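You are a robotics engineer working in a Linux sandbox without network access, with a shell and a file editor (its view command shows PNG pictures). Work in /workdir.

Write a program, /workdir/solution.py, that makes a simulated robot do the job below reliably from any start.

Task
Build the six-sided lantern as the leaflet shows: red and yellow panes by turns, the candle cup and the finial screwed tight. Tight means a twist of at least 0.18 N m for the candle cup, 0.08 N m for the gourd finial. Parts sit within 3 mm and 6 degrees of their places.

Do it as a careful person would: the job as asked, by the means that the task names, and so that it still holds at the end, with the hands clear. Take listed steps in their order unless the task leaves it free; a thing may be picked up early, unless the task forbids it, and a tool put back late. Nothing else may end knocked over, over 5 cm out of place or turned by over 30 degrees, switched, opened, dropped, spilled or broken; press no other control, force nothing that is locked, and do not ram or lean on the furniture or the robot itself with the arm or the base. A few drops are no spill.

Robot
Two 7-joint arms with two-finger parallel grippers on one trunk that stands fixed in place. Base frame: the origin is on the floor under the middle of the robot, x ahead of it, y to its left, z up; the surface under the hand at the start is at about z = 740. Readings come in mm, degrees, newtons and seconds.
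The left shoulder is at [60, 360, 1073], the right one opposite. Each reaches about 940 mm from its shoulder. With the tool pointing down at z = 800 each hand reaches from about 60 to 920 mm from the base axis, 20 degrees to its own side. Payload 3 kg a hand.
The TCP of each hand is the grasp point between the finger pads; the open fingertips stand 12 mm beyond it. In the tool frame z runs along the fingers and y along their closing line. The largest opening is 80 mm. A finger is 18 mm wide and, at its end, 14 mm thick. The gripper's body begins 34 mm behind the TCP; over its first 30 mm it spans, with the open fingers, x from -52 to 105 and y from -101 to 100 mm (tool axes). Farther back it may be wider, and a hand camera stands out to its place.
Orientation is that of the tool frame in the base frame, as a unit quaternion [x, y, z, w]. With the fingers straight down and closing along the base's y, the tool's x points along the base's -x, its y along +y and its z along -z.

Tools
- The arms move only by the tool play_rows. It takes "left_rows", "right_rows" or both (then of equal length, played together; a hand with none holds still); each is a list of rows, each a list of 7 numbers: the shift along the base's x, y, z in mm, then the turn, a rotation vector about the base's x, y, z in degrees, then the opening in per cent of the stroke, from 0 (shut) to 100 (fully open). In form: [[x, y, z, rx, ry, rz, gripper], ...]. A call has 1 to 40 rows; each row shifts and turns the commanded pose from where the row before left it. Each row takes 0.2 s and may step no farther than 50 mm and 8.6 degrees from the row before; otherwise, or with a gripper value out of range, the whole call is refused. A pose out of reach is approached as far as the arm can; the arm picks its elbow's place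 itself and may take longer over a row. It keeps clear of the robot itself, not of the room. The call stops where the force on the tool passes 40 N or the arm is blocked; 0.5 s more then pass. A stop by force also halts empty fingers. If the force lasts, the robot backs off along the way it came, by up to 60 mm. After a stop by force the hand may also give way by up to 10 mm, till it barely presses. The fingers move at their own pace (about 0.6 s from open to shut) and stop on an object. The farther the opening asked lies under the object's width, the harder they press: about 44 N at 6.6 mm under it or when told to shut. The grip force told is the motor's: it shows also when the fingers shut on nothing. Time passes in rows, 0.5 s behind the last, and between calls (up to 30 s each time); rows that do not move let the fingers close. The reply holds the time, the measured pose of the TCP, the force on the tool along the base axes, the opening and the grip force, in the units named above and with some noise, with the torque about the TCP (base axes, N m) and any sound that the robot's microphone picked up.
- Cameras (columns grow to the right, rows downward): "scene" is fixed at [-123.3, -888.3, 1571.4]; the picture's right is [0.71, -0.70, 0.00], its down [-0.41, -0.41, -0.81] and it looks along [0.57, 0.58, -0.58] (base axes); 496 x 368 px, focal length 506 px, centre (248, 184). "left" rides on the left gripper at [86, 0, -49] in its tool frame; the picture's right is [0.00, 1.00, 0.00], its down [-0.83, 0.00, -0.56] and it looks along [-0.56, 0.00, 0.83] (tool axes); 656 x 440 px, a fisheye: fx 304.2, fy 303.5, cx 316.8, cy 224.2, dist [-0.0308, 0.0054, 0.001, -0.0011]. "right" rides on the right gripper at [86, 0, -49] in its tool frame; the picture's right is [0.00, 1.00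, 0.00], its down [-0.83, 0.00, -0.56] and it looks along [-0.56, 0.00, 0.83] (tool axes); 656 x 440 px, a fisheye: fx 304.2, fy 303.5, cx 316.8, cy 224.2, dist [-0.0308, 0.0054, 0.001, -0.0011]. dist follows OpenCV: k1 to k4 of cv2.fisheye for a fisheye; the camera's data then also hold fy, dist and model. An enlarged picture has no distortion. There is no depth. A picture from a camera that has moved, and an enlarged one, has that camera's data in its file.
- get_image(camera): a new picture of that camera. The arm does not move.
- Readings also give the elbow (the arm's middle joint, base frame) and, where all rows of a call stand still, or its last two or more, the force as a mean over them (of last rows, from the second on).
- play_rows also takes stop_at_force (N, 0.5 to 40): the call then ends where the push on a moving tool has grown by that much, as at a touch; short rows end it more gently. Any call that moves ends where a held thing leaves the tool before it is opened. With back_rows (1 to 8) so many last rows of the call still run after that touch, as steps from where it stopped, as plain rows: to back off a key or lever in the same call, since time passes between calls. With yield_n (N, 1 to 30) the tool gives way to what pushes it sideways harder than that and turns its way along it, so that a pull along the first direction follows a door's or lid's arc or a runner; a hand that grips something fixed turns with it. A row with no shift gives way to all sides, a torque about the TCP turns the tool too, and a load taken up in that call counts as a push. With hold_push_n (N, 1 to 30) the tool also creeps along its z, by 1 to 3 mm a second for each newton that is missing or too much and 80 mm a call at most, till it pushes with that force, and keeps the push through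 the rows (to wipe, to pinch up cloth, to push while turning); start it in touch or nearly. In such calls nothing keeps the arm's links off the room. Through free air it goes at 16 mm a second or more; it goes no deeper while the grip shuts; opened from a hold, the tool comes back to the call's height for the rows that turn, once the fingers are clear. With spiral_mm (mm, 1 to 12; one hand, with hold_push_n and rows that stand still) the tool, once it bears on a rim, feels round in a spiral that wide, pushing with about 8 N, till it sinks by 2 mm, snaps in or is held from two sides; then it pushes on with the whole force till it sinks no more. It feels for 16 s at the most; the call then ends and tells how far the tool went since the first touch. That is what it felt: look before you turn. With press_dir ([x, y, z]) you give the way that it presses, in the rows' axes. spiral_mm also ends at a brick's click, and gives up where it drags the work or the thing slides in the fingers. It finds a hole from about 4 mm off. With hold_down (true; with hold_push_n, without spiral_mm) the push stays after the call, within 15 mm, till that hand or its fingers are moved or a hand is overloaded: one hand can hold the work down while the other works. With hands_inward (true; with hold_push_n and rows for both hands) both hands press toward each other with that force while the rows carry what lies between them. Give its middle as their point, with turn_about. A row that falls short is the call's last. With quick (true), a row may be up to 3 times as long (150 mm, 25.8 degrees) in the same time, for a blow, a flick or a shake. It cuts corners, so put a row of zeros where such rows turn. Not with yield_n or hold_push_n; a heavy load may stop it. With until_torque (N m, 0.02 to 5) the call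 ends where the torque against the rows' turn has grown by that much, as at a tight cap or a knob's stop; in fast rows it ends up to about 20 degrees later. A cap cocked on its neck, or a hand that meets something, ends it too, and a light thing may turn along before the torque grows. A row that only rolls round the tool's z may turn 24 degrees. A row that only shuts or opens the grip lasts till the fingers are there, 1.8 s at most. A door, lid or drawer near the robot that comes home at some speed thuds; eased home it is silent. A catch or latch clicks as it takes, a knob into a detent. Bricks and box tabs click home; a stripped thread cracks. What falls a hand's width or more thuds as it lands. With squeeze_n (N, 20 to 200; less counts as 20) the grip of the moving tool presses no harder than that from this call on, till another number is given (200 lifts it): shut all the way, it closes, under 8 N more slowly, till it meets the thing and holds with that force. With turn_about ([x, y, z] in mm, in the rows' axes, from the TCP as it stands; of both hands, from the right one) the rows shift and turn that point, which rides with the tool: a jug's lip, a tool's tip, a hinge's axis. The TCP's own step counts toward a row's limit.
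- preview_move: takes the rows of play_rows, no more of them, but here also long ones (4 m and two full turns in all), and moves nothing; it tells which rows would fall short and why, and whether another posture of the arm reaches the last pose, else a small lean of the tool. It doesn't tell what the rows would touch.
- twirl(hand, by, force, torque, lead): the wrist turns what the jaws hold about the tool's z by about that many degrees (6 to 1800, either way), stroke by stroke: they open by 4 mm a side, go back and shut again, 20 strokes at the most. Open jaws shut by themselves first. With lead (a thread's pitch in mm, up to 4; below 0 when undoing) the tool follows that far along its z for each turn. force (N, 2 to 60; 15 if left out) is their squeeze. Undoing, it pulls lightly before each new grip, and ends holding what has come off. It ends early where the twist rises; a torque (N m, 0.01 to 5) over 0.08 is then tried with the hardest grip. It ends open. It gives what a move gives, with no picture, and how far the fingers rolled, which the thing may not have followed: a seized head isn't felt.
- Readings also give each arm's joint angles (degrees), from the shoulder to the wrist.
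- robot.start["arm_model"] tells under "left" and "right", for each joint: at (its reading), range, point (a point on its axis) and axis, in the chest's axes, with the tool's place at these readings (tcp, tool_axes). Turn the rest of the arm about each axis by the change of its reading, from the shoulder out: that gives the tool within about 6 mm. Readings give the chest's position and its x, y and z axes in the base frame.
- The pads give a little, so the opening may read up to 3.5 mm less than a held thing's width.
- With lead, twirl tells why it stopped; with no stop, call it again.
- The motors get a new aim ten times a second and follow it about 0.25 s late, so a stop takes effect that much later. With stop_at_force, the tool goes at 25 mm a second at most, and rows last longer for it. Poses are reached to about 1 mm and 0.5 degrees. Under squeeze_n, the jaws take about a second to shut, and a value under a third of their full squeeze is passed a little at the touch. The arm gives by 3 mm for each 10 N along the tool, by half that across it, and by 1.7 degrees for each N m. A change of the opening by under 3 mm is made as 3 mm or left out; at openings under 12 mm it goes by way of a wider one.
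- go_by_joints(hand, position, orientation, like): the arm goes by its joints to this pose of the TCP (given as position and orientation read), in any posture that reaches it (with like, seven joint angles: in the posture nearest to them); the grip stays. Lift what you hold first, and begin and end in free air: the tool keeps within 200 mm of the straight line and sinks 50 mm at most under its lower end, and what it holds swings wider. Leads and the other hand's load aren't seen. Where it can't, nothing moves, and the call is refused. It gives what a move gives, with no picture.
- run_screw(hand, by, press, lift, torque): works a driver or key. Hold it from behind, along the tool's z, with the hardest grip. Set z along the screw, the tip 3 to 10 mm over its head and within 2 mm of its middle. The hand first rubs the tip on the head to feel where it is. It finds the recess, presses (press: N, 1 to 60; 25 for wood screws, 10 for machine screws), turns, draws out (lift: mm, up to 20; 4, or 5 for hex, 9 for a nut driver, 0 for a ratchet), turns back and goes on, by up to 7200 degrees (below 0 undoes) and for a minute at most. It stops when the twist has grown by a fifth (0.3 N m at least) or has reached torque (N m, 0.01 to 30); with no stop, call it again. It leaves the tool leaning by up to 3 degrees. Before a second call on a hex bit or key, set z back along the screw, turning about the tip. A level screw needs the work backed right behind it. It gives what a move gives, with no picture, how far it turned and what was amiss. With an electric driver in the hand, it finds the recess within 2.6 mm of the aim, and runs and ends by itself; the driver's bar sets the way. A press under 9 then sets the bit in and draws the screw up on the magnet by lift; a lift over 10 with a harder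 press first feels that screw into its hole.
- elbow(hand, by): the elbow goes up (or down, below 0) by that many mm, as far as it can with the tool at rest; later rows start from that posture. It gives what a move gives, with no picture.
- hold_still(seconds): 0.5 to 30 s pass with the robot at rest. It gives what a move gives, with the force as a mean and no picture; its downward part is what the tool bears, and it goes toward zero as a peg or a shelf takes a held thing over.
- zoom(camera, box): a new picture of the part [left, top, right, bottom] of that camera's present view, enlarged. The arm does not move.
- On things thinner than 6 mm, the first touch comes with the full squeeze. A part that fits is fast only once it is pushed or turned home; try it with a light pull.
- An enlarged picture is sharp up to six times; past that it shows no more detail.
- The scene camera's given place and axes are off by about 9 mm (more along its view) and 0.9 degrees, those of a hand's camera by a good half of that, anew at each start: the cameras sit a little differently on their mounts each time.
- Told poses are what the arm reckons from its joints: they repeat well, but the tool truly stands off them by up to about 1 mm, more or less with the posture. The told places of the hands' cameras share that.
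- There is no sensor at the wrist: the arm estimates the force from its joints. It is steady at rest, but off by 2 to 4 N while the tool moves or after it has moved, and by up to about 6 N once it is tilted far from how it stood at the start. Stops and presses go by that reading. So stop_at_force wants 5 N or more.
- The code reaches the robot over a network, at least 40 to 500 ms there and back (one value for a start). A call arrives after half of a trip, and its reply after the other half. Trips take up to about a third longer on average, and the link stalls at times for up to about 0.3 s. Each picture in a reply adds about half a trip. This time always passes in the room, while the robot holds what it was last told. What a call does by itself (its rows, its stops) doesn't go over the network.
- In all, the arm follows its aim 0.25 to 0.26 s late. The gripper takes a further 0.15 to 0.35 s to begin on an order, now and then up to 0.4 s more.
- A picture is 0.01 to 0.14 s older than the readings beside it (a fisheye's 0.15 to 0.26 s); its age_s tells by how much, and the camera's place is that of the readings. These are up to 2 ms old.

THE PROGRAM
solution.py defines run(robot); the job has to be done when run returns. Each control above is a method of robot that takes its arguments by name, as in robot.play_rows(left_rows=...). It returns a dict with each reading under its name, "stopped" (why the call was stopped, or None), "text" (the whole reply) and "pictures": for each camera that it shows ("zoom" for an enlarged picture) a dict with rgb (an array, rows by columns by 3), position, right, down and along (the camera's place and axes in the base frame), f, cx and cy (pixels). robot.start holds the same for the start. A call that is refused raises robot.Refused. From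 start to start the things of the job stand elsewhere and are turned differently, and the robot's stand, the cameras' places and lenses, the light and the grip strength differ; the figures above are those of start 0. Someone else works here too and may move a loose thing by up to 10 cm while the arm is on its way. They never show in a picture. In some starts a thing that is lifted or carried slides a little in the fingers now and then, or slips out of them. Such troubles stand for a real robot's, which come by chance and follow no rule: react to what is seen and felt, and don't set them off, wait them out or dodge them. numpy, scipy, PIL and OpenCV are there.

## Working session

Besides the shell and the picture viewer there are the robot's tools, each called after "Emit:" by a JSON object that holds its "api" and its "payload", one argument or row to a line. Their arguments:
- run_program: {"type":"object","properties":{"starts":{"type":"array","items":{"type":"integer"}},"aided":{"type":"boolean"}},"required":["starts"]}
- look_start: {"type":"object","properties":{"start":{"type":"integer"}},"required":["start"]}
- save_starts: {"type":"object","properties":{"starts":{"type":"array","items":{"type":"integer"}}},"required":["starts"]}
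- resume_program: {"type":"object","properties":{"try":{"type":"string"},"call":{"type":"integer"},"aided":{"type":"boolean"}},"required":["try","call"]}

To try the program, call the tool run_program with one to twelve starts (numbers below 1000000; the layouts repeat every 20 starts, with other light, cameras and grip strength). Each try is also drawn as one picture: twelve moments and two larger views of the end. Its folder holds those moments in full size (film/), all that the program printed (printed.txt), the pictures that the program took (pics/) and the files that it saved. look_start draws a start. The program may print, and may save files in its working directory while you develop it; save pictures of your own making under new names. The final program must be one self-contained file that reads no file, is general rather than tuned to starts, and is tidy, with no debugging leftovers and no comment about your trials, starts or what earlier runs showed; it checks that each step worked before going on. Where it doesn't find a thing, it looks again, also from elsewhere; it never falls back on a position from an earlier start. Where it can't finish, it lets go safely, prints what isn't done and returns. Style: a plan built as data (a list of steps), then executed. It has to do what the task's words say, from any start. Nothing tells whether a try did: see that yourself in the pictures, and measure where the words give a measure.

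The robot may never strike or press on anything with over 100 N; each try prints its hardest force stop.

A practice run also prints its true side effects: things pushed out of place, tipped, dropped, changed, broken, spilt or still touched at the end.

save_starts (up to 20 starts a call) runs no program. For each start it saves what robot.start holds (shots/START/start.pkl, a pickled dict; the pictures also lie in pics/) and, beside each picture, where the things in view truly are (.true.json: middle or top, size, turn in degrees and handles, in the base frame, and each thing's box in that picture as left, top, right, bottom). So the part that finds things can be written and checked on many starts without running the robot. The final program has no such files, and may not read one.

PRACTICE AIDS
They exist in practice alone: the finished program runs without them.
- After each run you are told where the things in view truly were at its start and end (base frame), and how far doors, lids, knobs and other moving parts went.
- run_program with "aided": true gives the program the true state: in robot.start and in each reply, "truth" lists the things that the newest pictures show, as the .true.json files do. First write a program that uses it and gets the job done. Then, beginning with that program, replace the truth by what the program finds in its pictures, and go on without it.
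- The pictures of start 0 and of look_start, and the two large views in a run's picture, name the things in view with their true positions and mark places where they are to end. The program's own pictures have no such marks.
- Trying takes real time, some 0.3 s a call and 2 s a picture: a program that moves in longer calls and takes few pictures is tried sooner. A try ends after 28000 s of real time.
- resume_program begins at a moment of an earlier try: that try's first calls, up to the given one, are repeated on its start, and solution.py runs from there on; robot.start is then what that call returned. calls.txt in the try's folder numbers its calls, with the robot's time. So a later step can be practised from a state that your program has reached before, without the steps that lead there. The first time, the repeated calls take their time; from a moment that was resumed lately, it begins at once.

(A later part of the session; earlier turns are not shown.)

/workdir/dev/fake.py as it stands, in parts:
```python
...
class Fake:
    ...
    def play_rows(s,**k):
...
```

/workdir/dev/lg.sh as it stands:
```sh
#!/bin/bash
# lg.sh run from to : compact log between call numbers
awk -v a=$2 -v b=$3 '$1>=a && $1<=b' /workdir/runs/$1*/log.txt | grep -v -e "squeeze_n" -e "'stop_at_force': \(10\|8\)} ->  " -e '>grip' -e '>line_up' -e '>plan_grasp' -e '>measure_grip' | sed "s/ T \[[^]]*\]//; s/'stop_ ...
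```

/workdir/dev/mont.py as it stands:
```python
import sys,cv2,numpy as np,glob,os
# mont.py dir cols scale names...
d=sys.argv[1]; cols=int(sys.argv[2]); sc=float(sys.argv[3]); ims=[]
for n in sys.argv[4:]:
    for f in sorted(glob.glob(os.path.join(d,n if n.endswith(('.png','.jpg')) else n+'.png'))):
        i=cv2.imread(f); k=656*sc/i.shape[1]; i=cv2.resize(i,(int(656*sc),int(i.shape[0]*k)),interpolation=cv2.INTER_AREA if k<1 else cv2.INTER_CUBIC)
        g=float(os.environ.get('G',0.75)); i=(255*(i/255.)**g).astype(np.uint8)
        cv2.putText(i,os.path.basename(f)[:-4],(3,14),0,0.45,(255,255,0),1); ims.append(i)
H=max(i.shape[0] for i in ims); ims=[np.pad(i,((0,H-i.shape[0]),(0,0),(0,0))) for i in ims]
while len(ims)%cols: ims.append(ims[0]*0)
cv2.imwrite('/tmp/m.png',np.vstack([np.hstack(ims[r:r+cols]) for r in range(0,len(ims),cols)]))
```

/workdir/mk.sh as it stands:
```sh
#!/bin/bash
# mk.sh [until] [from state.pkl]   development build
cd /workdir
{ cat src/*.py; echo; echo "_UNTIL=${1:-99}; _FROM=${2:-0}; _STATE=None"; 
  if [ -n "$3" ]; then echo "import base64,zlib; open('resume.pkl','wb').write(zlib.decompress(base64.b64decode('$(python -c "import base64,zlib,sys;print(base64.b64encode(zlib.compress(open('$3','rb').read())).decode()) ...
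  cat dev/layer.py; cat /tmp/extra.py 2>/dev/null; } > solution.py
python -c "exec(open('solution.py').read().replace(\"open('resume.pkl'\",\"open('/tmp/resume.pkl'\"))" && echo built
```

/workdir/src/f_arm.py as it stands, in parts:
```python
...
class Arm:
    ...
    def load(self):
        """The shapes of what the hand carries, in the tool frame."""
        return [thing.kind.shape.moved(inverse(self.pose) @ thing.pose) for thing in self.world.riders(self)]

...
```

Emit:
{"api": "run_program", "payload": {
  "starts": [46,47,51,42],
  "aided": true
}}

```text
start 46: the program ran to its end; ended at 933 s after 541 calls; force stops 0; side effects: none; picture: runs/020_start46/film.png
truly, at the start (base frame, mm): lantern base middle [745.0, -142.0, 763.0], turned 179.0 degrees; drip pan middle [665.0, -260.0, 746.0], turned -103.0 degrees; battery candle middle [507.0, -492.0, 775.0], turned 107.0 degrees; red lantern pane middle [555.0, 139.0, 806.0], turned -87.0 degrees; yellow lantern pane middle [621.0, 142.0, 806.0], turned -87.0 degrees; red lantern pane middle [558.0, 67.0, 806.0], turned -87.0 degrees; yellow lantern pane middle [624.0, 70.0, 806.0], turned -87.0 degrees; red lantern pane middle [628.0, -2.0, 806.0], turned -87.0 degrees; yellow lantern pane middle [562.0, -5.0, 806.0], turned -87.0 degrees; lantern roof middle [764.0, -415.0, 772.0], turned 170.0 degrees; candle cup middle [558.0, -415.0, 757.0], turned -90.0 degrees; gourd finial middle [517.0, -346.0, 753.0], turned -81.0 degrees; panel holder middle [586.0, 68.0, 750.0], turned -87.0 degrees; small pitcher middle [548.0, -610.0, 771.0], turned -110.0 degrees; steel infuser middle [653.0, -580.0, 759.0], turned -90.0 degrees; clay pot lid middle [648.0, -665.0, 753.0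], turned -90.0 degrees
truly, at the end (base frame, mm): lantern base middle [747.0, -145.0, 763.0], turned 174.0 degrees; drip pan middle [747.0, -144.0, 778.0], turned 15.0 degrees; battery candle middle [747.0, -145.0, 827.0], turned 112.0 degrees; red lantern pane middle [791.0, -126.0, 817.0], turned -66.0 degrees; yellow lantern pane middle [617.0, 142.0, 805.0], turned -87.0 degrees; red lantern pane middle [741.0, -192.0, 817.0], turned -6.0 degrees; yellow lantern pane middle [786.0, -173.0, 817.0], turned -127.0 degrees; red lantern pane middle [708.0, -116.0, 817.0], turned -126.0 degrees; yellow lantern pane middle [703.0, -164.0, 817.0], turned -66.0 degrees; lantern roof middle [764.0, -415.0, 772.0], turned 170.0 degrees; candle cup middle [747.0, -145.0, 791.0], turned -103.0 degrees; gourd finial middle [517.0, -346.0, 753.0], turned -81.0 degrees; small pitcher middle [548.0, -610.0, 771.0], turned -110.0 degrees; tasting cup middle [528.0, -720.0, 756.0], turned -90.0 degrees
stand yellow pane 3 in its slot: the yellow pane does not stay in its place
stand yellow pane 3 in its slot: the yellow pane does not stay in its place
stand yellow pane 3 in its slot: the yellow pane does not stay in its place
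stand yellow pane 3 in its slot: the fingers shut to 0 mm instead of 6 mm
stand yellow pane 3 in its slot: the fingers shut to 0 mm instead of 6 mm
stand yellow pane 3 in its slot: the fingers shut to 0 mm instead of 6 mm
Not done: stand yellow pane 3 in its slot; set the roof on the panes; set the finial on the roof; screw the finial tight

start 47: the program ran to its end; ended at 839 s after 460 calls; force stops 1, the hardest at 40 N; side effects: none; picture: runs/020_start47/film.png
truly, at the start (base frame, mm): lantern base middle [646.0, -11.0, 763.0], turned -102.0 degrees; drip pan middle [513.0, -64.0, 746.0], turned 5.0 degrees; battery candle middle [426.0, -277.0, 775.0], turned 106.0 degrees; red lantern pane middle [656.0, 280.0, 806.0], turned -89.0 degrees; yellow lantern pane middle [722.0, 282.0, 806.0], turned -89.0 degrees; red lantern pane middle [657.0, 208.0, 806.0], turned -89.0 degrees; yellow lantern pane middle [723.0, 210.0, 806.0], turned -89.0 degrees; red lantern pane middle [725.0, 138.0, 806.0], turned -89.0 degrees; yellow lantern pane middle [659.0, 136.0, 806.0], turned -89.0 degrees; lantern roof middle [702.0, -245.0, 772.0], turned -108.0 degrees; candle cup middle [509.0, -253.0, 757.0], turned 56.0 degrees; gourd finial middle [523.0, -194.0, 753.0], turned 143.0 degrees; panel holder middle [685.0, 209.0, 750.0], turned -89.0 degrees; steel infuser middle [603.0, -430.0, 759.0], turned -90.0 degrees; small pitcher middle [498.0, -460.0, 771.0], turned -110.0 degrees; small clay pot middle [703.0, -469.0, 765.0], turned -78.0 degrees
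truly, at the end (base frame, mm): lantern base middle [651.0, -9.0, 763.0], turned -123.0 degrees; drip pan middle [651.0, -9.0, 778.0], turned 125.0 degrees; battery candle middle [651.0, -9.0, 827.0], turned 130.0 degrees; red lantern pane middle [693.0, 13.0, 817.0], turned -63.0 degrees; yellow lantern pane middle [608.0, -31.0, 818.0], turned -63.0 degrees; red lantern pane middle [648.0, -57.0, 817.0], turned -3.0 degrees; yellow lantern pane middle [716.0, 208.0, 805.0], turned -90.0 degrees; red lantern pane middle [610.0, 17.0, 817.0], turned -123.0 degrees; yellow lantern pane middle [645.0, 136.0, 806.0], turned -90.0 degrees; lantern roof middle [702.0, -245.0, 772.0], turned -108.0 degrees; candle cup middle [651.0, -9.0, 791.0], turned 18.0 degrees; gourd finial middle [523.0, -194.0, 753.0], turned 143.0 degrees; small pitcher middle [498.0, -460.0, 771.0], turned -110.0 degrees; tasting cup middle [478.0, -570.0, 756.0], turned -90.0 degrees; tasting cup middle [473.0, -660.0, 756.0], turned -90.0 degrees; clay pot lid middle [598.0, -515.0, 753.0], turned -90.0 degrees
screw the candle cup tight: the hand met something around the candle cup
stand yellow pane 1 in its slot: the fingers met something on their way down
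stand yellow pane 1 in its slot: the fingers met something on their way down
stand yellow pane 1 in its slot: the fingers met something on their way down
stand yellow pane 1 in its slot: the fingers met something on their way down
stand yellow pane 2 in its slot: the right hand did not arrive: out of reach
stand yellow pane 2 in its slot: the right hand did not arrive: out of reach
stand yellow pane 2 in its slot: the right hand did not arrive: out of reach
stand yellow pane 2 in its slot: the right hand did not arrive: out of reach
stand yellow pane 2 in its slot: the right hand did not arrive: out of reach
stand yellow pane 2 in its slot: the right hand did not arrive: out of reach
Not done: stand yellow pane 2 in its slot; stand yellow pane 3 in its slot; set the roof on the panes; set the finial on the roof; screw the finial tight

start 51: the program ran to its end; ended at 1209 s after 626 calls; force stops 0; side effects: none; picture: runs/020_start51/film.png
truly, at the start (base frame, mm): lantern base middle [784.0, -127.0, 763.0], turned 178.0 degrees; drip pan middle [619.0, -85.0, 746.0], turned 116.0 degrees; battery candle middle [653.0, -214.0, 775.0], turned 124.0 degrees; red lantern pane middle [735.0, 133.0, 806.0], turned -91.0 degrees; yellow lantern pane middle [801.0, 132.0, 806.0], turned -91.0 degrees; red lantern pane middle [734.0, 61.0, 806.0], turned -91.0 degrees; yellow lantern pane middle [800.0, 60.0, 806.0], turned -91.0 degrees; red lantern pane middle [800.0, -12.0, 806.0], turned -91.0 degrees; yellow lantern pane middle [734.0, -11.0, 806.0], turned -91.0 degrees; lantern roof middle [796.0, -332.0, 772.0], turned 113.0 degrees; candle cup middle [669.0, -330.0, 757.0], turned 153.0 degrees; gourd finial middle [537.0,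 -218.0, 753.0], turned -170.0 degrees; panel holder middle [762.0, 61.0, 750.0], turned -91.0 degrees; small pitcher middle [598.0, -510.0, 771.0], turned -110.0 degrees; steel infuser middle [703.0, -480.0, 759.0], turned -90.0 degrees
truly, at the end (base frame, mm): lantern base middle [599.0, -77.0, 763.0], turned 164.0 degrees; drip pan middle [600.0, -77.0, 778.0], turned -73.0 degrees; battery candle middle [599.0, -77.0, 827.0], turned 132.0 degrees; red lantern pane middle [645.0, -65.0, 818.0], turned -76.0 degrees; yellow lantern pane middle [612.0, -31.0, 818.0], turned -17.0 degrees; red lantern pane middle [566.0, -43.0, 817.0], turned -137.0 degrees; yellow lantern pane middle [632.0, -110.0, 818.0], turned -136.0 degrees; red lantern pane middle [586.0, -122.0, 818.0], turned -17.0 degrees; yellow lantern pane middle [553.0, -88.0, 818.0], turned -76.0 degrees; lantern roof middle [599.0, -76.0, 900.0], turned 159.0 degrees; candle cup middle [599.0, -77.0, 791.0], turned 117.0 degrees; gourd finial middle [599.0, -76.0, 939.0], turned 83.0 degrees; small pitcher middle [598.0, -510.0, 771.0], turned -110.0 degrees; tasting cup middle [578.0, -620.0, 756.0], turned -90.0 degrees
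The lantern is built.

start 42: the program ran to its end; ended at 977 s after 536 calls; force stops 0; side effects: none; picture: runs/020_start42/film.png
truly, at the start (base frame, mm): lantern base middle [481.0, -69.0, 763.0], turned 83.0 degrees; drip pan middle [529.0, -208.0, 746.0], turned -99.0 degrees; battery candle middle [633.0, -407.0, 775.0], turned -76.0 degrees; red lantern pane middle [693.0, 152.0, 806.0], turned -98.0 degrees; yellow lantern pane middle [758.0, 143.0, 806.0], turned -98.0 degrees; red lantern pane middle [683.0, 81.0, 806.0], turned -98.0 degrees; yellow lantern pane middle [748.0, 72.0, 806.0], turned -98.0 degrees; red lantern pane middle [738.0, 0.0, 806.0], turned -98.0 degrees; yellow lantern pane middle [673.0, 10.0, 806.0], turned -98.0 degrees; lantern roof middle [672.0, -244.0, 772.0], turned -3.0 degrees; candle cup middle [517.0, -331.0, 757.0], turned 35.0 degrees; gourd finial middle [538.0, -400.0, 753.0], turned -151.0 degrees; steel infuser middle [603.0, -530.0, 759.0], turned -90.0 degrees; panel holder middle [710.0, 77.0, 750.0], turned -98.0 degrees; leaflet middle [894.0, -100.0, 873.0], turned -88.0 degrees; small clay pot middle [703.0, -569.0, 765.0], turned -78.0 degrees
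truly, at the end (base frame, mm): lantern base middle [481.0, -67.0, 763.0], turned 73.0 degrees; drip pan middle [480.0, -67.0, 778.0], turned -108.0 degrees; battery candle middle [481.0, -66.0, 827.0], turned -34.0 degrees; red lantern pane middle [526.0, -80.0, 818.0], turned -107.0 degrees; yellow lantern pane middle [515.0, -34.0, 818.0], turned -47.0 degrees; red lantern pane middle [470.0, -21.0, 818.0], turned -167.0 degrees; yellow lantern pane middle [492.0, -113.0, 818.0], turned -167.0 degrees; red lantern pane middle [447.0, -99.0, 818.0], turned -47.0 degrees; yellow lantern pane middle [436.0, -53.0, 818.0], turned -107.0 degrees; lantern roof middle [481.0, -67.0, 900.0], turned 7.0 degrees; candle cup middle [481.0, -67.0, 791.0], turned 55.0 degrees; gourd finial middle [481.0, -67.0, 939.0], turned 117.0 degrees; small pitcher middle [498.0, -560.0, 771.0], turned -110.0 degrees; tasting cup middle [478.0, -670.0, 756.0], turned -90.0 degrees; steel infuser middle [603.0, -530.0, 759.0], turned -90.0 degrees; clay pot lid middle [598.0, -615.0, 753.0], turned -90.0 degrees
The lantern is built.
```

View /workdir/runs/020_start51/film.png

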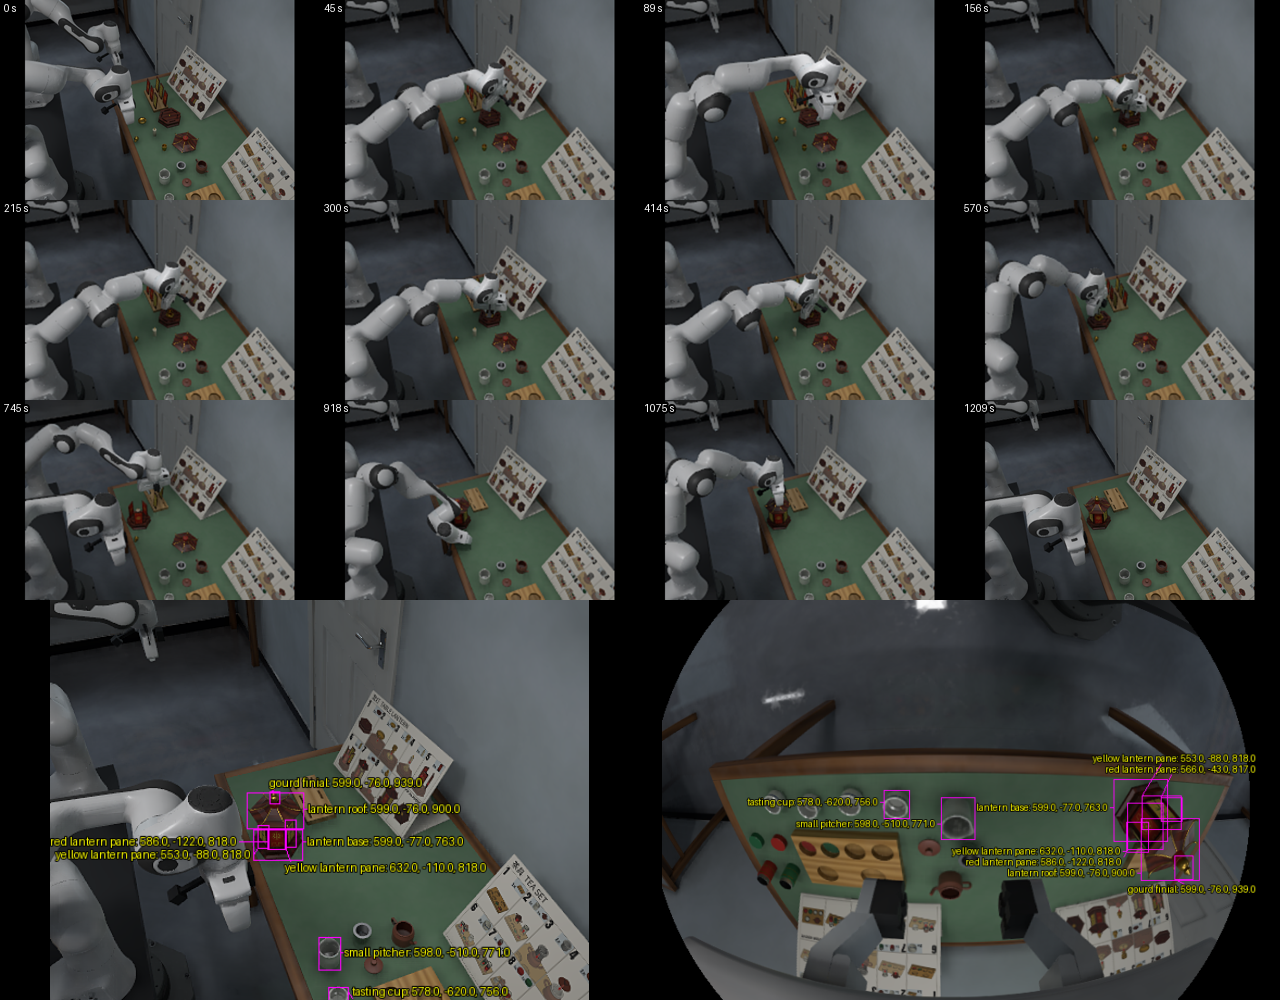

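```bash
cd /workdir && for r in 51 42; do n=$(grep "step 12" runs/020_start$r/log.txt | awk '{print $1}'); W=200 dev/lg.sh 020_start$r $n 9999 | grep -v "^[0-9]* [0-9.]* >" | tail -n +3; done; ls runs/020_start51 | grep -v jpg
```

```text
 466 855.5 #### step 12 set the roof on the panes
 466 855.5 >mount roof
 466 855.5 >take roof roof
 468 863.6 = grasp right tool [ 794.6 -333.9 791.2] z [0.0, -0.0, -1.0] yaw -68 in part [ 0. -0. 51.5] w 30 54 merit 24
 470 872.1 >check roof
 471 872.1 fits ['0.85'] state [ 2. 1.5 -1.2 0. 0. 0. ]
 471 872.1 = roof [ 796.6 -332.4 738.8] tilt 0.0 yaw -67.7 | err [ 0.6 -0.4 -1.2] true [796.0, -332.0, 772.0] tilt 0 yaw 113.0
 474 878.2 play 3 {saf: 7} -> [ 796.8 -332.4 790.6] yaw -68 F [0.7, 0.2, 0.3] w 54.0
 476 882.0 play 5 {saf: 25} -> [ 797.2 -332.3 812.1] yaw -68 F [0.5, 0.8, -2.5] w 29.1
 476 882.0 >insert roof
 478 887.3 fits ['0.80', '0.81', '0.81', '0.81'] state [-0.2 0.2 0.2 -0.1 -0.1 0.2]
 478 887.3 = in hand [-0.2 -0.2 51.7] [-0.1 -0.1 0.2] pose [636.3 67.8 890.4] tilt 0.1 yaw -14.3 | err [ 1.2 -0.2 -0.6] true [635.0, 68.0, 923.0] tilt 0 yaw 166.0
 478 887.3 >check base
 479 887.3 fits ['0.80'] state [-0.9 0.4 -0. 0. 0. -1.1]
 479 887.3 = base [598. -76.8 740. ] tilt 0.0 yaw 44.4 | err [-1. 1.2 -0. ] true [599.0, -78.0, 763.0] tilt 0 yaw 165.0
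 483 898.1 play 9 {saf: 7} -> row 9 (right force changed by as much as was [598.6 -77. 918.4] yaw -16 F [0.5, -0.8, -0.3] w 29.1
 485 902.0 >confirm roof 
 487 904.0 fits ['0.72', '0.82'] state [-0.6 1.8 -1.2 0.1 0.1 -0.1]
 487 904.0 = roof [598.9 -78.6 868. ] tilt 0.0 yaw -15.4 | err [ 0.9 -1.6 -0. ] true [598.0, -77.0, 900.0] tilt 0 yaw 165.0
 487 904.0 #### step 13 set the finial on the roof
 487 904.0 >mount finial
 487 904.0 >take finial finial
 488 904.0 = grasp right tool [ 541.2 -211.4 755.6] z [0.29, 0.4, -0.87] yaw 54 in part [ 0.1 2.4 11. ] w 27 51 merit 10
 490 912.3 >check finial
 491 912.3 fits ['0.84'] state [ 0.4 1.1 -0.5 0.2 0.6 -0. ]
 491 912.3 = finial [ 548.2 -201.4 752.9] tilt 89.6 yaw -36.3 | err [-0.1 1.3 0. ] true [537.0, -218.0, 753.0] tilt 90 yaw -170.0
 495 921.3 play 4 {saf: 7} -> [ 541.8 -209.7 755.3] yaw 54 F [-0.4, -0.3, -0.2] w 51.1
 497 925.3 play 5 {saf: 25} -> [ 541.5 -209.8 777.3] yaw 54 F [-0.1, 0.2, -2.1] w 26.3
 497 925.3 >insert finial
 499 931.3 fits ['0.69', '0.70', '0.70', '0.70'] state [ 0.3 0.4 -0.4 -0.3 0.3 0.1]
 499 931.3 = in hand [ 0.5 2.3 10.6] [-45.2 -47.3 78.7] pose [598.8 -77.5 974.8] tilt 0.4 yaw -1.1 | err [-0.1 -0.4 -2.2] true [599.0, -77.0, 996.0] tilt 1 yaw 88.0
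 499 931.3 >check roof
 500 931.3 fits ['0.63'] state [-0.4 1.3 -0.3 0. 0. 0.2]
 500 931.3 = roof [598.5 -77.3 867.7] tilt 0.0 yaw -15.2 | err [ 0.5 -0.3 -0.3] true [598.0, -77.0, 900.0] tilt 0 yaw 165.0
 505 941.1 play 8 {saf: 7} -> row 8 (right force changed by as much as was [598.9 -75.1 935. ] yaw 87 F [-0.3, -1.1, 2.4] w 26.3
 507 945.1 >confirm finial 
 509 948.8 fits ['0.77', '0.87'] state [-0. 0.7 -0.3 -0.3 -0.2 -0.5]
 509 948.8 = finial [598.6 -76.7 925. ] tilt 0.0 yaw -0.7 | err [-0.4 0.3 -1. ] true [599.0, -77.0, 945.0] tilt 0 yaw 89.0
 509 948.8 #### step 14 screw the finial tight
 509 948.8 >screw finial
 521 968.5 mean torque 0.09 [597.5 -76.8 980.5] yaw 193
 521 968.5 >check roof
 522 968.5 fits ['0.79'] state [-0.4 -0.3 -0.2 0. 0. 0.1]
 522 968.5 = roof [598.3 -77. 866.8] tilt 0.0 yaw -15.7 | err [-0.7 -0. -1.2] true [599.0, -77.0, 900.0] tilt 0 yaw 165.0
 526 976.1 play 4 {saf: 7} -> [598.6 -77.3 939.6] yaw 193 F [0.9, -0.1, -0.6] w 39.3
 528 984.5 play 29 {push: 12, ut: 0.3} -> [599.6 -77.3 938.9] yaw -37 F [0.8, 0.0, 10.6] w 25.6
 534 1000.7 play 29 {push: 12, ut: 0.3} -> [600.1 -77.8 938.2] yaw -37 F [1.2, -4.4, 13.5] w 25.4
 540 1020.5 play 29 {push: 12, ut: 0.3} -> [599.3 -76.4 936.5] yaw -37 F [-1.1, -0.5, 14.9] w 25.1
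 546 1036.7 play 29 {push: 12, ut: 0.3} -> [599.9 -76.8 936.1] yaw -37 F [0.5, 0.4, 12.3] w 25.4
 554 1055.1 play 29 {push: 12, ut: 0.3} -> [599.9 -77.6 935. ] yaw -38 F [-0.5, -1.7, 11.7] w 25.7
 561 1074.6 play 40 {push: 12, ut: 0.3} -> [600.2 -76.2 933.8] yaw -7 F [0.2, -1.7, 11.6] w 25.9
 562 1076.6 play 6 {push: 12, ut: 0.3} -> [600.1 -76.2 933.6] yaw -37 F [-0.1, -1.0, 11.7] w 25.7
 568 1092.1 play 40 {push: 12, ut: 0.3} -> row 15 (right torque grew by the amount aske [598.8 -74.4 934. ] yaw 121 F [1.1, -0.1, 0.9] w 26.3
 578 1104.7 mean torque 0.07 [599.9 -74.2 933.8] yaw 105
 584 1123.5 play 40 {push: 12, ut: 0.3} -> [600.7 -77.5 933.4] yaw -7 F [0.1, -1.8, 12.8] w 25.9
 585 1125.9 play 6 {push: 12, ut: 0.3} -> [600.3 -77.8 933.2] yaw -37 F [1.8, -2.4, 12.9] w 25.9
 591 1144.5 play 40 {push: 12, ut: 0.3} -> [600. -76.5 933.2] yaw -7 F [-0.1, 0.2, 11.8] w 26.3
 592 1146.6 play 6 {push: 12, ut: 0.3} -> [600.2 -76.6 933. ] yaw -37 F [0.8, 0.5, 11.8] w 26.1
 602 1159.2 mean torque 0.08 [600.1 -76.4 932.8] yaw -53
 608 1179.1 play 40 {push: 12, ut: 0.3} -> [600.3 -76.9 933. ] yaw -7 F [2.1, -0.5, 11.9] w 26.0
 609 1181.2 play 6 {push: 12, ut: 0.3} -> [599.8 -76.6 932.9] yaw -37 F [1.1, -2.6, 12.2] w 26.0
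 619 1194.0 mean torque 0.44 [599.6 -76.5 932.1] yaw -53
 623 1200.4 >confirm finial
 625 1202.5 fits ['0.81', '0.86'] state [ 0.3 -0.4 0.1 0.4 0.2 -0.1]
 625 1202.5 = finial [599.5 -76.1 919.1] tilt 0.0 yaw -21.9 | err [ 0.5 -0.1 -0.9] true [599.0, -76.0, 939.0] tilt 0 yaw 83.0
 625 1202.5 #### step 15 take the hands away
 626 1208.5 end cpu 26
 360 621.2 #### step 12 set the roof on the panes
 360 621.2 >mount roof
 360 621.2 >take roof roof
 362 628.5 = grasp right tool [ 672.6 -241.7 791. ] z [-0.0, 0.0, -1.0] yaw 117 in part [ 0. 0. 51.5] w 30 54 merit 24
 364 636.4 >check roof
 365 636.4 fits ['0.81'] state [-0.8 -0.9 -1.9 0. 0. 0.1]
 365 636.4 = roof [ 671.8 -242.6 738.1] tilt 0.0 yaw 117.4 | err [-0.2 1.4 -1.9] true [672.0, -244.0, 772.0] tilt 0 yaw -3.0
 369 642.6 play 3 {saf: 7} -> [ 672.2 -243.2 789.6] yaw 118 F [1.1, 1.9, 0.8] w 54.1
 371 646.1 play 5 {saf: 25} -> [ 672.1 -242.8 811.7] yaw 118 F [0.0, 1.6, -1.6] w 29.2
 371 646.1 >insert roof
 373 650.3 fits ['0.75', '0.75', '0.75', '0.75'] state [-0.7 -0.6 0.3 -0.3 -0.1 0.2]
 373 650.3 = in hand [-0.7 0.6 51.8] [-0.3 -0.1 0.2] pose [ 373.6 -172.3 888.9] tilt 0.7 yaw 134.3 | err [-1.1 0.9 -2.1] true [375.0, -173.0, 923.0] tilt 1 yaw 13.0
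 373 650.3 >check base
 374 650.3 fits ['0.79'] state [-2.5 1.4 -0.3 0. 0. 0.6]
 374 650.3 = base [478.2 -66.2 739.7] tilt 0.0 yaw 15.4 | err [-2.8 0.8 -0.3] true [481.0, -67.0, 763.0] tilt 0 yaw 74.0
 379 660.3 play 9 {saf: 7} -> row 9 (right force changed by as much as was [478.8 -66.9 917.8] yaw 136 F [1.1, 1.2, 1.6] w 29.2
 381 663.7 >confirm roof 
 385 669.8 fits ['0.77', '0.77', '0.73', '0.81'] state [-1.7 0.5 -1.3 0. 0. 0.2]
 385 669.8 = roof [480.5 -67.2 867.4] tilt 0.0 yaw 135.6 | err [ 1.5 -0.2 -0.6] true [479.0, -67.0, 900.0] tilt 0 yaw 15.0
 385 669.8 #### step 13 set the finial on the roof
 385 669.8 >mount finial
 385 669.8 >take finial finial
 386 669.8 = grasp right tool [ 541.1 -392.3 765.4] z [0.44, 0.58, -0.68] yaw -106 in part [-0.6 13.5 11. ] w 27 51 merit -3
 388 679.2 >check finial
 389 679.2 fits ['0.87'] state [ 0.9 0.6 -1.5 0.3 0.8 -0.3]
 389 679.2 = finial [ 546.3 -381.6 752. ] tilt 90.1 yaw -22.8 | err [ 0.9 0.9 -1. ] true [538.0, -400.0, 753.0] tilt 90 yaw -151.0
 392 685.9 play 4 {saf: 7} -> [ 542.3 -391.7 765.4] yaw -107 F [1.7, 4.3, 2.8] w 51.0
 394 689.7 play 5 {saf: 25} -> [ 542.3 -391.8 787.6] yaw -107 F [1.8, 5.9, 1.4] w 24.5
 394 689.7 >insert finial
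 396 696.8 fits ['0.37', '0.45', '0.93', '0.95'] state [-1.5 2.3 0.9 -1.1 0.8 -1.7]
 396 696.8 = in hand [-3.2 14.5 10.5] [-29.4 39.2 -70.5] pose [481.7 -65.3 974.2] tilt 0.8 yaw 47.7 | err [ 1. -0.5 -0.8] true [481.0, -65.0, 994.0] tilt 1 yaw 126.0
 396 696.8 >check roof
 397 696.8 fits ['0.66'] state [-0.9 -2.1 0.1 0. 0. 0.4]
 397 696.8 = roof [479.5 -69.3 867.5] tilt 0.0 yaw 135.9 | err [ 0.5 -2.3 -0.5] true [479.0, -67.0, 900.0] tilt 0 yaw 15.0
 401 703.3 play 8 {saf: 7} -> row 7 (right force changed by as much as was [467. -60.6 935.7] yaw -29 F [0.8, 2.4, 4.0] w 24.5
 403 706.3 >confirm finial 
 405 709.3 fits ['0.77', '0.92'] state [ 0.2 -0.2 -0.2 -0.1 -0.3 0.1]
 405 709.3 = finial [477.7 -68.3 924.5] tilt 0.0 yaw 45.7 | err [-0.3 -0.3 -1.5] true [478.0, -68.0, 945.0] tilt 0 yaw 125.0
 405 709.3 #### step 14 screw the finial tight
 405 709.3 >screw finial
 417 728.8 mean torque 0.05 [478.7 -67.5 979.1] yaw 200
 417 728.8 >check roof
 418 728.8 fits ['0.81'] state [-0.8 1. -0.4 0. 0. 0.1]
 418 728.8 = roof [476.9 -67.3 866.1] tilt 0.0 yaw 135.7 | err [-1.1 0.7 -1.9] true [478.0, -68.0, 900.0] tilt 0 yaw 15.0
 421 733.9 play 3 {saf: 7} -> [476.4 -66.9 938.8] yaw 200 F [1.7, 1.0, 1.6] w 38.8
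 423 741.5 play 29 {push: 12, ut: 0.3} -> [477.9 -66.8 937.5] yaw -30 F [1.6, 0.2, 10.3] w 25.5
 429 756.0 play 29 {push: 12, ut: 0.3} -> [477.6 -66.5 935.2] yaw -30 F [1.6, 1.3, 10.8] w 25.5
 435 773.6 play 29 {push: 12, ut: 0.3} -> [478. -66.7 935.3] yaw -30 F [0.8, 0.7, 14.1] w 25.5
 441 790.1 play 29 {push: 12, ut: 0.3} -> [477.7 -66.4 933. ] yaw -30 F [0.9, 0.7, 13.6] w 25.5
 449 809.3 play 29 {push: 12, ut: 0.3} -> [478. -66.5 933.8] yaw -30 F [2.4, 1.1, 13.1] w 25.5
 457 830.2 play 40 {push: 12, ut: 0.3} -> [478.1 -66.4 931.7] yaw -0 F [1.5, 1.6, 10.8] w 25.5
 458 832.8 play 6 {push: 12, ut: 0.3} -> [477.9 -66.5 931.6] yaw -30 F [1.2, 0.9, 10.5] w 25.5
 464 854.0 play 40 {push: 12, ut: 0.3} -> [478.4 -66.4 931.7] yaw 0 F [1.5, 0.6, 12.7] w 25.5
 465 855.8 play 6 {push: 12, ut: 0.3} -> [478.3 -66.5 931.7] yaw -30 F [0.8, 1.0, 13.2] w 25.5
 471 870.7 play 40 {push: 12, ut: 0.3} -> row 21 (right torque grew by the amount aske [477.5 -66.5 932. ] yaw 101 F [0.9, 1.7, 1.9] w 25.5
 481 881.0 mean torque 0.03 [478.4 -66.1 931.7] yaw 85
 487 899.1 play 40 {push: 12, ut: 0.3} -> row 31 (right torque grew by the amount aske [478.5 -66.7 932. ] yaw 47 F [1.0, 1.6, 1.9] w 26.2
 497 909.2 mean torque 0.02 [479.9 -65.8 931.9] yaw 32
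 503 929.8 play 40 {push: 12, ut: 0.3} -> [478.6 -66.8 931.8] yaw 0 F [3.9, -1.3, 13.6] w 26.5
 504 932.5 play 6 {push: 12, ut: 0.3} -> [478.6 -67.7 931.8] yaw -30 F [2.0, 0.7, 10.8] w 26.5
 514 942.5 mean torque -0.00 [478.6 -67.2 931.7] yaw -46
 520 955.5 play 40 {push: 12, ut: 0.3} -> row 13 (right torque grew by the amount aske [478.1 -65.8 932. ] yaw 138 F [1.5, 2.5, 2.0] w 25.8
 530 965.6 mean torque 0.28 [479.6 -65.9 931.9] yaw 122
 533 969.9 >confirm finial
 535 971.7 fits ['0.80', '0.87'] state [-0.1 0.3 0.1 -0.3 -0.1 0.2]
 535 971.7 = finial [480.7 -66.1 918.1] tilt 0.0 yaw 128.2 | err [-0.3 0.9 -1.9] true [481.0, -67.0, 939.0] tilt 0 yaw 117.0
 535 971.7 #### step 15 take the hands away
 536 977.1 end cpu 25
calls.txt
film
film.png
log.txt
map.png
pics
printed.txt
solution.py
state_00.pkl
state_01.pkl
state_02.pkl
state_03.pkl
state_04.pkl
state_05.pkl
state_06.pkl
state_07.pkl
state_08.pkl
state_09.pkl
state_10.pkl
state_11.pkl
state_12.pkl
state_13.pkl
state_14.pkl
state_15.pkl
```

```bash
cd /workdir && n=$(grep "step 11" runs/020_start46/log.txt | awk '{print $1}'); W=170 dev/lg.sh 020_start46 $n $((n+22)) | grep -v "^[0-9]* [0-9.]* >"; echo; grep -n "!!" runs/020_start47/log.txt | head -3; grep "grasp\|####" runs/020_start47/log.txt | grep -v ">" | cut -c1-150 | tail -22
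```

```text
 340 543.2 fits ['0.74', '0.71'] state [ 0.3 -0.3 1. 0.8 0. -1.1]
 340 543.2 = yellow pane [ 786. -173.5 757.7] tilt 0.0 yaw -126.5 | err [ 0. -0.5 0.2] true [786.0, -173.0, 817.0] tilt 0 yaw -127.0
 340 543.2 #### step 11 stand yellow pane 3 in its slot
 340 543.2 >mount yellow pane
 340 543.2 >take yellow pane yellow pane
 341 543.2 = grasp right tool [617.2 142. 857. ] z [-0.0, 0.0, -1.0] yaw 93 in part [ 0. 0. 112.] w 6 48 merit 25
 343 548.7 >check holder
 344 548.7 >search holder
 350 561.6 = holder [588.6 66.9 740. ] tilt 0.0 yaw -86.8 | err [ 0.6 -1.1 0. ] true [588.0, 68.0, 750.0] tilt 0 yaw -87.0
 350 561.6 fits ['0.33', '0.33', '0.30'] state [ 0.7 -0.6 -1.3 0. 0. -0.3]
 350 561.6 = holder [588.6 66.9 740. ] tilt 0.0 yaw -86.8 | err [ 0.6 -1.1 0. ] true [588.0, 68.0, 750.0] tilt 0 yaw -87.0
 351 561.6 = grasp right tool [617.6 140.6 858. ] z [-0.0, 0.0, -1.0] yaw 93 in part [ -0. 0. 112.] w 6 48 merit 25
 353 569.1 >check holder
 354 569.1 >search holder
 360 582.5 = holder [588.7 67. 740. ] tilt 0.0 yaw -86.9 | err [ 0.7 -1. 0. ] true [588.0, 68.0, 750.0] tilt 0 yaw -87.0
 360 582.5 fits ['0.33', '0.32', '0.30'] state [ 0.4 1. -1.3 0. 0. -0.3]
 360 582.5 = holder [588.7 67. 740. ] tilt 0.0 yaw -86.9 | err [ 0.7 -1. 0. ] true [588.0, 68.0, 750.0] tilt 0 yaw -87.0
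 361 582.5 = grasp right tool [617.7 140.7 858. ] z [-0.0, 0.0, -1.0] yaw 93 in part [ 0. -0. 112.] w 6 48 merit 25

143: 152  307.4   !! screw the hand met something around the candle cup
286: 323  586.5     !! grip the fingers met something on their way down
299: 331  597.0     !! grip the fingers met something on their way down
 214  401.4  #### step 4 bring the base within reach of the panes
 214  401.4  #### step 5 stand the candle in the cup
 215  401.4     = grasp right tool [ 425.7 -276.8  782.7] z [-0.0, 0.0, -1.0] yaw -55 in part [ 0.  0. 44.] w 22 46 merit 30
 240  444.2  #### step 6 stand red pane 1 in its slot
 249  467.7     = grasp left tool [728.7 137.7 857.4] z [-0.1, -0.0, -0.99] yaw -89 in part [  0.   0. 112.] w 6 30 merit 21
 268  500.6  #### step 7 stand red pane 2 in its slot
 269  500.6     = grasp left tool [663.  206.7 856.8] z [-0.1, -0.0, -0.99] yaw -89 in part [  0.  -0. 112.] w 6 30 merit 27
 290  536.7  #### step 8 stand red pane 3 in its slot
 291  536.7     = grasp left tool [661.8 279.  856.7] z [-0.1, -0.0, -0.99] yaw -89 in part [  0.  -0. 112.] w 6 30 merit 27
 317  578.6  #### step 9 stand yellow pane 1 in its slot
 318  578.6     = grasp left tool [662.6 134.9 856.6] z [-0.1, -0.0, -0.99] yaw -90 in part [  0.   0. 112.] w 6 30 merit 27
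 326  589.9     = grasp left tool [663.2 135.  856.5] z [-0.1, 0.0, -0.99] yaw -90 in part [  0.   0. 112.] w 6 30 merit 27
 334  600.4     = grasp left tool [663.1 135.1 856.5] z [-0.1, 0.0, -0.99] yaw -90 in part [  0.   0. 112.] w 6 30 merit 27
 342  610.9     = grasp left tool [662.9 135.1 856.6] z [-0.1, 0.0, -0.99] yaw -90 in part [ -0.   0. 112.] w 6 30 merit 27
 350  621.2     = grasp left tool [663.  134.9 856.7] z [-0.1, 0.0, -0.99] yaw -90 in part [  0.   0. 112.] w 6 30 merit 27
 361  645.5     = grasp right tool [ 628.3 -618.3  857.4] z [0.1, -0.0, -0.99] yaw 89 in part [  0.   0. 112.] w 6 30 merit 21
 382  689.8     = grasp left tool [704.3 280.2 857.4] z [0.1, 0.0, -0.99] yaw -90 in part [  0.  -0. 112.] w 6 30 merit 21
 403  727.5  #### step 10 stand yellow pane 2 in its slot
 404  727.5     = grasp left tool [639.8 135.2 856.9] z [0.1, -0.0, -0.99] yaw -90 in part [ -0.   0. 112.] w 6 30 merit 27
 415  754.1     = grasp right tool [ 559.4 -734.8  857.4] z [0.1, -0.0, -0.99] yaw 89 in part [  0.   0. 112.] w 6 30 merit 21
 437  801.7     = grasp right tool [638.   19.9 859.9] z [-0.05, 0.01, -1.0] yaw 170 in part [  0.    0.5 114. ] w 50.0 60.0 merit 7
 458  832.8  #### step 15 take the hands away
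```

```bash
cd /workdir && W=190 dev/lg.sh 020_start47 140 158 | grep -v "^[0-9]* [0-9.]* >"; echo; W=190 dev/lg.sh 020_start47 318 324;  echo; W=190 dev/lg.sh 020_start47 355 384 | grep -v "^[0-9]* [0-9.]* >"; python dev/mont.py runs/020_start46 2 0.8 'o0350*.jpg' ../020_start47/o0321*.jpg ../020_start47/o036*check*.jpg
```

```text
 140 279.5 play 29 {push: 12, ut: 0.3} -> [648. -11.7 801.7] yaw -35 F [-1.5, -4.9, 12.9] w 29.2
 148 299.5 play 40 {push: 12, ut: 0.3} -> [648.3 -11.5 800.7] yaw -4 F [1.9, -4.1, 12.6] w 28.9
 149 301.4 play 6 {push: 12, ut: 0.3} -> [648. -12.1 800.6] yaw -34 F [2.0, -3.9, 12.9] w 28.9
 152 307.4 play 12 {} -> row 12 (right force passed its limit at 40 N [644.8 -11.7 796.5] yaw 164 F [-0.2, -0.7, 0.4] w 37.7
 152 307.4 !! screw the hand met something around the candle cup
 152 307.4 >recover 
 154 312.0 play 12 {saf: 20} -> [645.2 -11.3 849.1] yaw 164 F [0.3, -0.7, -1.8] w 47.9
 154 312.0 >screw candle cup

 318 578.6 = grasp left tool [662.6 134.9 856.6] z [-0.1, -0.0, -0.99] yaw -90 in part [ 0. 0. 112.] w 6 30 merit 27
 320 583.2 >check holder
 321 583.2 fits ['0.58'] state [ 1.1 -0. -0.8 0. 0. -0.4]
 321 583.2 = holder [684.5 207. 739.2] tilt 0.0 yaw -90.0 | err [ 0.5 -2. -0.8] true [684.0, 209.0, 750.0] tilt 0 yaw -90.0
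 323 586.5 play 6 {saf: 8} -> row 3 (left force changed by as much as was [665.4 134.9 875.4] yaw -90 F [-2.3, 1.3, -0.2] w 29.9
 323 586.5 !! grip the fingers met something on their way down
 323 586.5 >recover 

 359 638.5 = holder [ 605.5 -689.9 740. ] tilt 0.0 yaw 88.8 | err [ -78.5 -897.9 0. ] true [684.0, 208.0, 750.0] tilt 0 yaw -90.0
 359 638.5 fits ['0.37', '0.37', '0.38'] state [-11.9 3.5 0.2 0. 0. -0.3]
 359 638.5 = holder [ 605.5 -689.9 740. ] tilt 0.0 yaw 88.8 | err [ -78.5 -897.9 0. ] true [684.0, 208.0, 750.0] tilt 0 yaw -90.0
 361 645.5 = grasp right tool [ 628.3 -618.3 857.4] z [0.1, -0.0, -0.99] yaw 89 in part [ 0. 0. 112.] w 6 30 merit 21
 363 652.1 >check holder
 364 652.1 >search holder
 380 686.0 = holder [683.3 208.1 740. ] tilt 0.0 yaw 90.2 
 380 686.0 fits ['0.11', '0.14', '0.14'] state [-16.5 -4.8 0.1 0. 0. 1.5]
 380 686.0 = holder [683.3 208.1 740. ] tilt 0.0 yaw 90.2 
 382 689.8 = grasp left tool [704.3 280.2 857.4] z [0.1, 0.0, -0.99] yaw -90 in part [ 0. -0. 112.] w 6 30 merit 21
 384 696.4 >check holder
```

View /tmp/m.png

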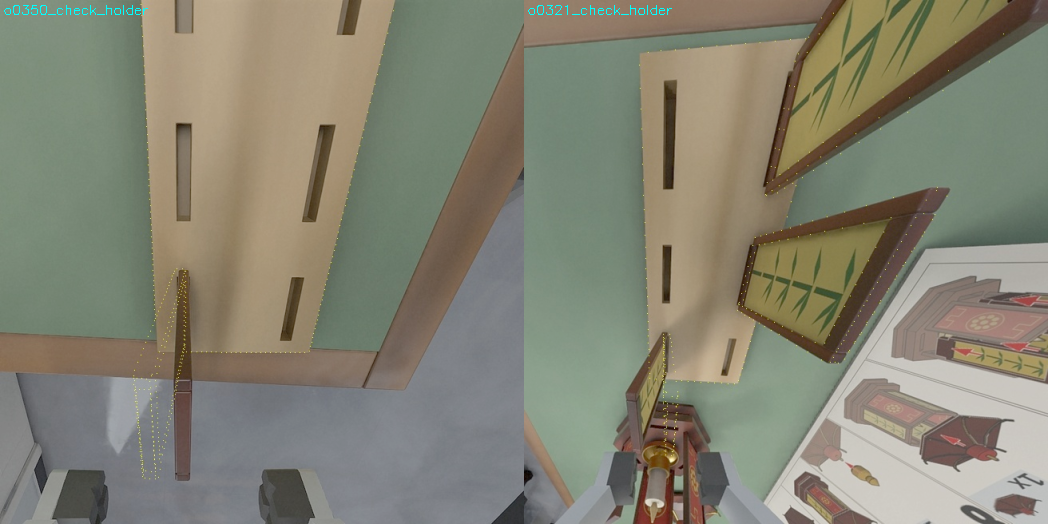

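```bash
cd /workdir && cat > /tmp/extra.py <<'E'
def run(robot):
    def pr(tag,r):
        print(tag, r['stopped'], r['right_position'], 'F',r['right_wrist_force'],'T',r['right_torque'],'J',r['right_joint angles'],'E',r['right_elbow'],r['right_grip_width'])
    pr('start',dict(robot.start,stopped=None))
    f=robot.start['right_wrist_force'][2]
    pr('ease',robot.play_rows(right_rows=[[0,0,.28*f,0,0,0,0],[0]*7]))
    pr('open',robot.play_rows(right_rows=[[0,0,0,0,0,0,47.5]]*2))
    r=robot.play_rows(right_rows=[[0,0,0,0,0,18.4,47.5]]*12); pr('roll',r); print(r['text'][:700])
    for k in range(2):
        pr('back',robot.play_rows(right_rows=[[0,0,0,0,0,-8,47.5]]*25))
        pr('roll',robot.play_rows(right_rows=[[0,0,0,0,0,20,47.5]]*10))
    robot.get_image(camera='scene')
E
./mk.sh; python -c "
import pickle;s=pickle.load(open('/workdir/shots/0/start.pkl','rb'));print([j['range'] for j in s['arm_model']['right']['joints']] if 'joints' in s['arm_model']['right'] else s['arm_model']['right'])" | cut -c1-400
```

```text
built
{'at': [0.11, -3.32, 0.17, 128.15, 0.11, 55.17, 0.26], 'range': [[-164.0, 164.0], [-99.0, 99.0], [-164.0, 164.0], [6.0, 174.0], [-164.0, 164.0], [-33.0, 179.0], [-209.0, 119.0]], 'point': [[60.0, -360.0, 0.0], [60.0, -360.0, 0.0], [41.7, -360.0, 315.5], [124.1, -359.6, 320.2], [486.4, -357.9, 168.7], [486.4, -357.9, 168.7], [574.4, -357.5, 61.7]], 'axis': [[0.0, 0.0, 1.0], [-0.0019, 1.0, 0.0], [-0
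```

Emit:
{"api": "resume_program", "payload": {
  "try": "020_start47",
  "call": 149
}}

```text
start 47: the program ran to its end; ended at 325 s after 8 calls; force stops 0; side effects: lantern pan is still touched; picture: runs/021_start47/film.png
truly, at the start (base frame, mm): lantern base middle [646.0, -11.0, 763.0], turned -102.0 degrees; drip pan middle [513.0, -64.0, 746.0], turned 5.0 degrees; battery candle middle [426.0, -277.0, 775.0], turned 106.0 degrees; red lantern pane middle [656.0, 280.0, 806.0], turned -89.0 degrees; yellow lantern pane middle [722.0, 282.0, 806.0], turned -89.0 degrees; red lantern pane middle [657.0, 208.0, 806.0], turned -89.0 degrees; yellow lantern pane middle [723.0, 210.0, 806.0], turned -89.0 degrees; red lantern pane middle [725.0, 138.0, 806.0], turned -89.0 degrees; yellow lantern pane middle [659.0, 136.0, 806.0], turned -89.0 degrees; lantern roof middle [702.0, -245.0, 772.0], turned -108.0 degrees; candle cup middle [509.0, -253.0, 757.0], turned 56.0 degrees; gourd finial middle [523.0, -194.0, 753.0], turned 143.0 degrees; panel holder middle [685.0, 209.0, 750.0], turned -89.0 degrees; steel infuser middle [603.0, -430.0, 759.0], turned -90.0 degrees; small pitcher middle [498.0, -460.0, 771.0], turned -110.0 degrees; small clay pot middle [703.0, -469.0, 765.0], turned -78.0 degrees
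truly, at the end (base frame, mm): lantern base middle [646.0, -11.0, 763.0], turned -102.0 degrees; drip pan middle [646.0, -11.0, 778.0], turned 115.0 degrees; battery candle middle [426.0, -277.0, 775.0], turned 106.0 degrees; red lantern pane middle [656.0, 280.0, 806.0], turned -89.0 degrees; yellow lantern pane middle [722.0, 282.0, 806.0], turned -89.0 degrees; red lantern pane middle [657.0, 208.0, 806.0], turned -89.0 degrees; yellow lantern pane middle [723.0, 210.0, 806.0], turned -89.0 degrees; red lantern pane middle [725.0, 138.0, 806.0], turned -89.0 degrees; yellow lantern pane middle [659.0, 136.0, 806.0], turned -89.0 degrees; lantern roof middle [702.0, -245.0, 772.0], turned -108.0 degrees; candle cup middle [646.0, -11.0, 792.0], turned -17.0 degrees; gourd finial middle [523.0, -194.0, 753.0], turned 143.0 degrees; panel holder middle [685.0, 209.0, 750.0], turned -89.0 degrees; leaflet middle [951.0, 22.0, 873.0], turned -88.0 degrees; steel infuser middle [603.0, -430.0, 759.0], turned -90.0 degrees
start None [647.9, -12.1, 800.7] F [2.0, -3.9, 12.9] T [-0.24, 0.32, -0.21] J [35.3, 44.5, -5.3, 94.3, 5.1, 41.5, 61.8] E [293.0, -203.9, 1241.1] 28.9
ease None [647.5, -12.1, 800.7] F [3.1, -3.0, 6.4] T [0.05, 0.12, -0.21] J [35.4, 44.4, -5.3, 94.5, 5.1, 41.4, 61.9] E [293.0, -203.9, 1241.1] 28.9
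open None [647.4, -12.1, 800.7] F [0.2, -1.5, -1.4] T [0.12, 0.09, -0.21] J [35.4, 44.4, -5.3, 94.5, 5.1, 41.4, 61.9] E [292.1, -203.9, 1240.9] 37.7
roll None [645.4, -11.7, 796.4] F [0.1, -0.8, 2.7] T [0.14, 0.13, -0.17] J [1.1, 52.0, 34.9, 92.7, -37.7, 47.7, -135.2] E [350.1, -306.9, 1214.0] 37.7
t: 307.5
left_position: [379.6, 519.9, 1119.8]
left_orientation: [0.0, 1.0, -0.001, 0.0]
left_wrist_force: [-0.4, -0.4, -1.6]
left_torque: [-0.22, 0.05, -0.09]
left_grip_width: 79.9
left_gripper_force: 0.0
left_joint angles: [-7.3, -37.8, -16.3, 145.4, -10.4, 71.6, -17.0]
left_elbow: [-73.1, 366.1, 1371.1]
right_position: [645.4, -11.7, 796.4]
right_orientation: [0.998, 0.062, -0.001, 0.001]
right_wrist_force: [0.1, -0.8, 2.7]
right_torque: [0.14, 0.13, -0.17]
right_grip_width: 37.7
right_gripper_force: 0.0
right_joint angles: [1.1, 52.0, 34.9, 92.7, -37.7, 47.7, -135.2]
right_elbow: [350.1, -306.9, 1214.0]
right joints allow a turn about the tool's z of: [300.0, -80.0]
chest position: [0.1,
back None [645.6, -11.9, 796.4] F [1.0, -0.8, 2.5] T [0.03, 0.18, -0.19] J [32.0, 44.5, -1.4, 94.8, 1.4, 40.7, 43.6] E [299.0, -213.3, 1241.1] 37.7
roll None [645.1, -11.8, 796.4] F [0.9, 0.8, 2.2] T [0.06, 0.08, -0.17] J [1.1, 51.8, 34.8, 93.1, -37.7, 47.3, -135.3] E [348.9, -307.1, 1215.2] 38.1
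back None [645.4, -11.5, 796.4] F [1.9, -0.5, 3.5] T [0.04, 0.18, -0.13] J [32.1, 44.5, -1.5, 94.8, 1.6, 40.7, 43.7] E [299.1, -212.9, 1240.9] 37.7
roll None [645.3, -11.2, 796.4] F [-0.3, 0.0, 2.9] T [0.09, 0.17, -0.2] J [1.2, 51.8, 34.7, 93.0, -37.7, 47.2, -135.3] E [349.1, -307.1, 1215.1] 37.7
```

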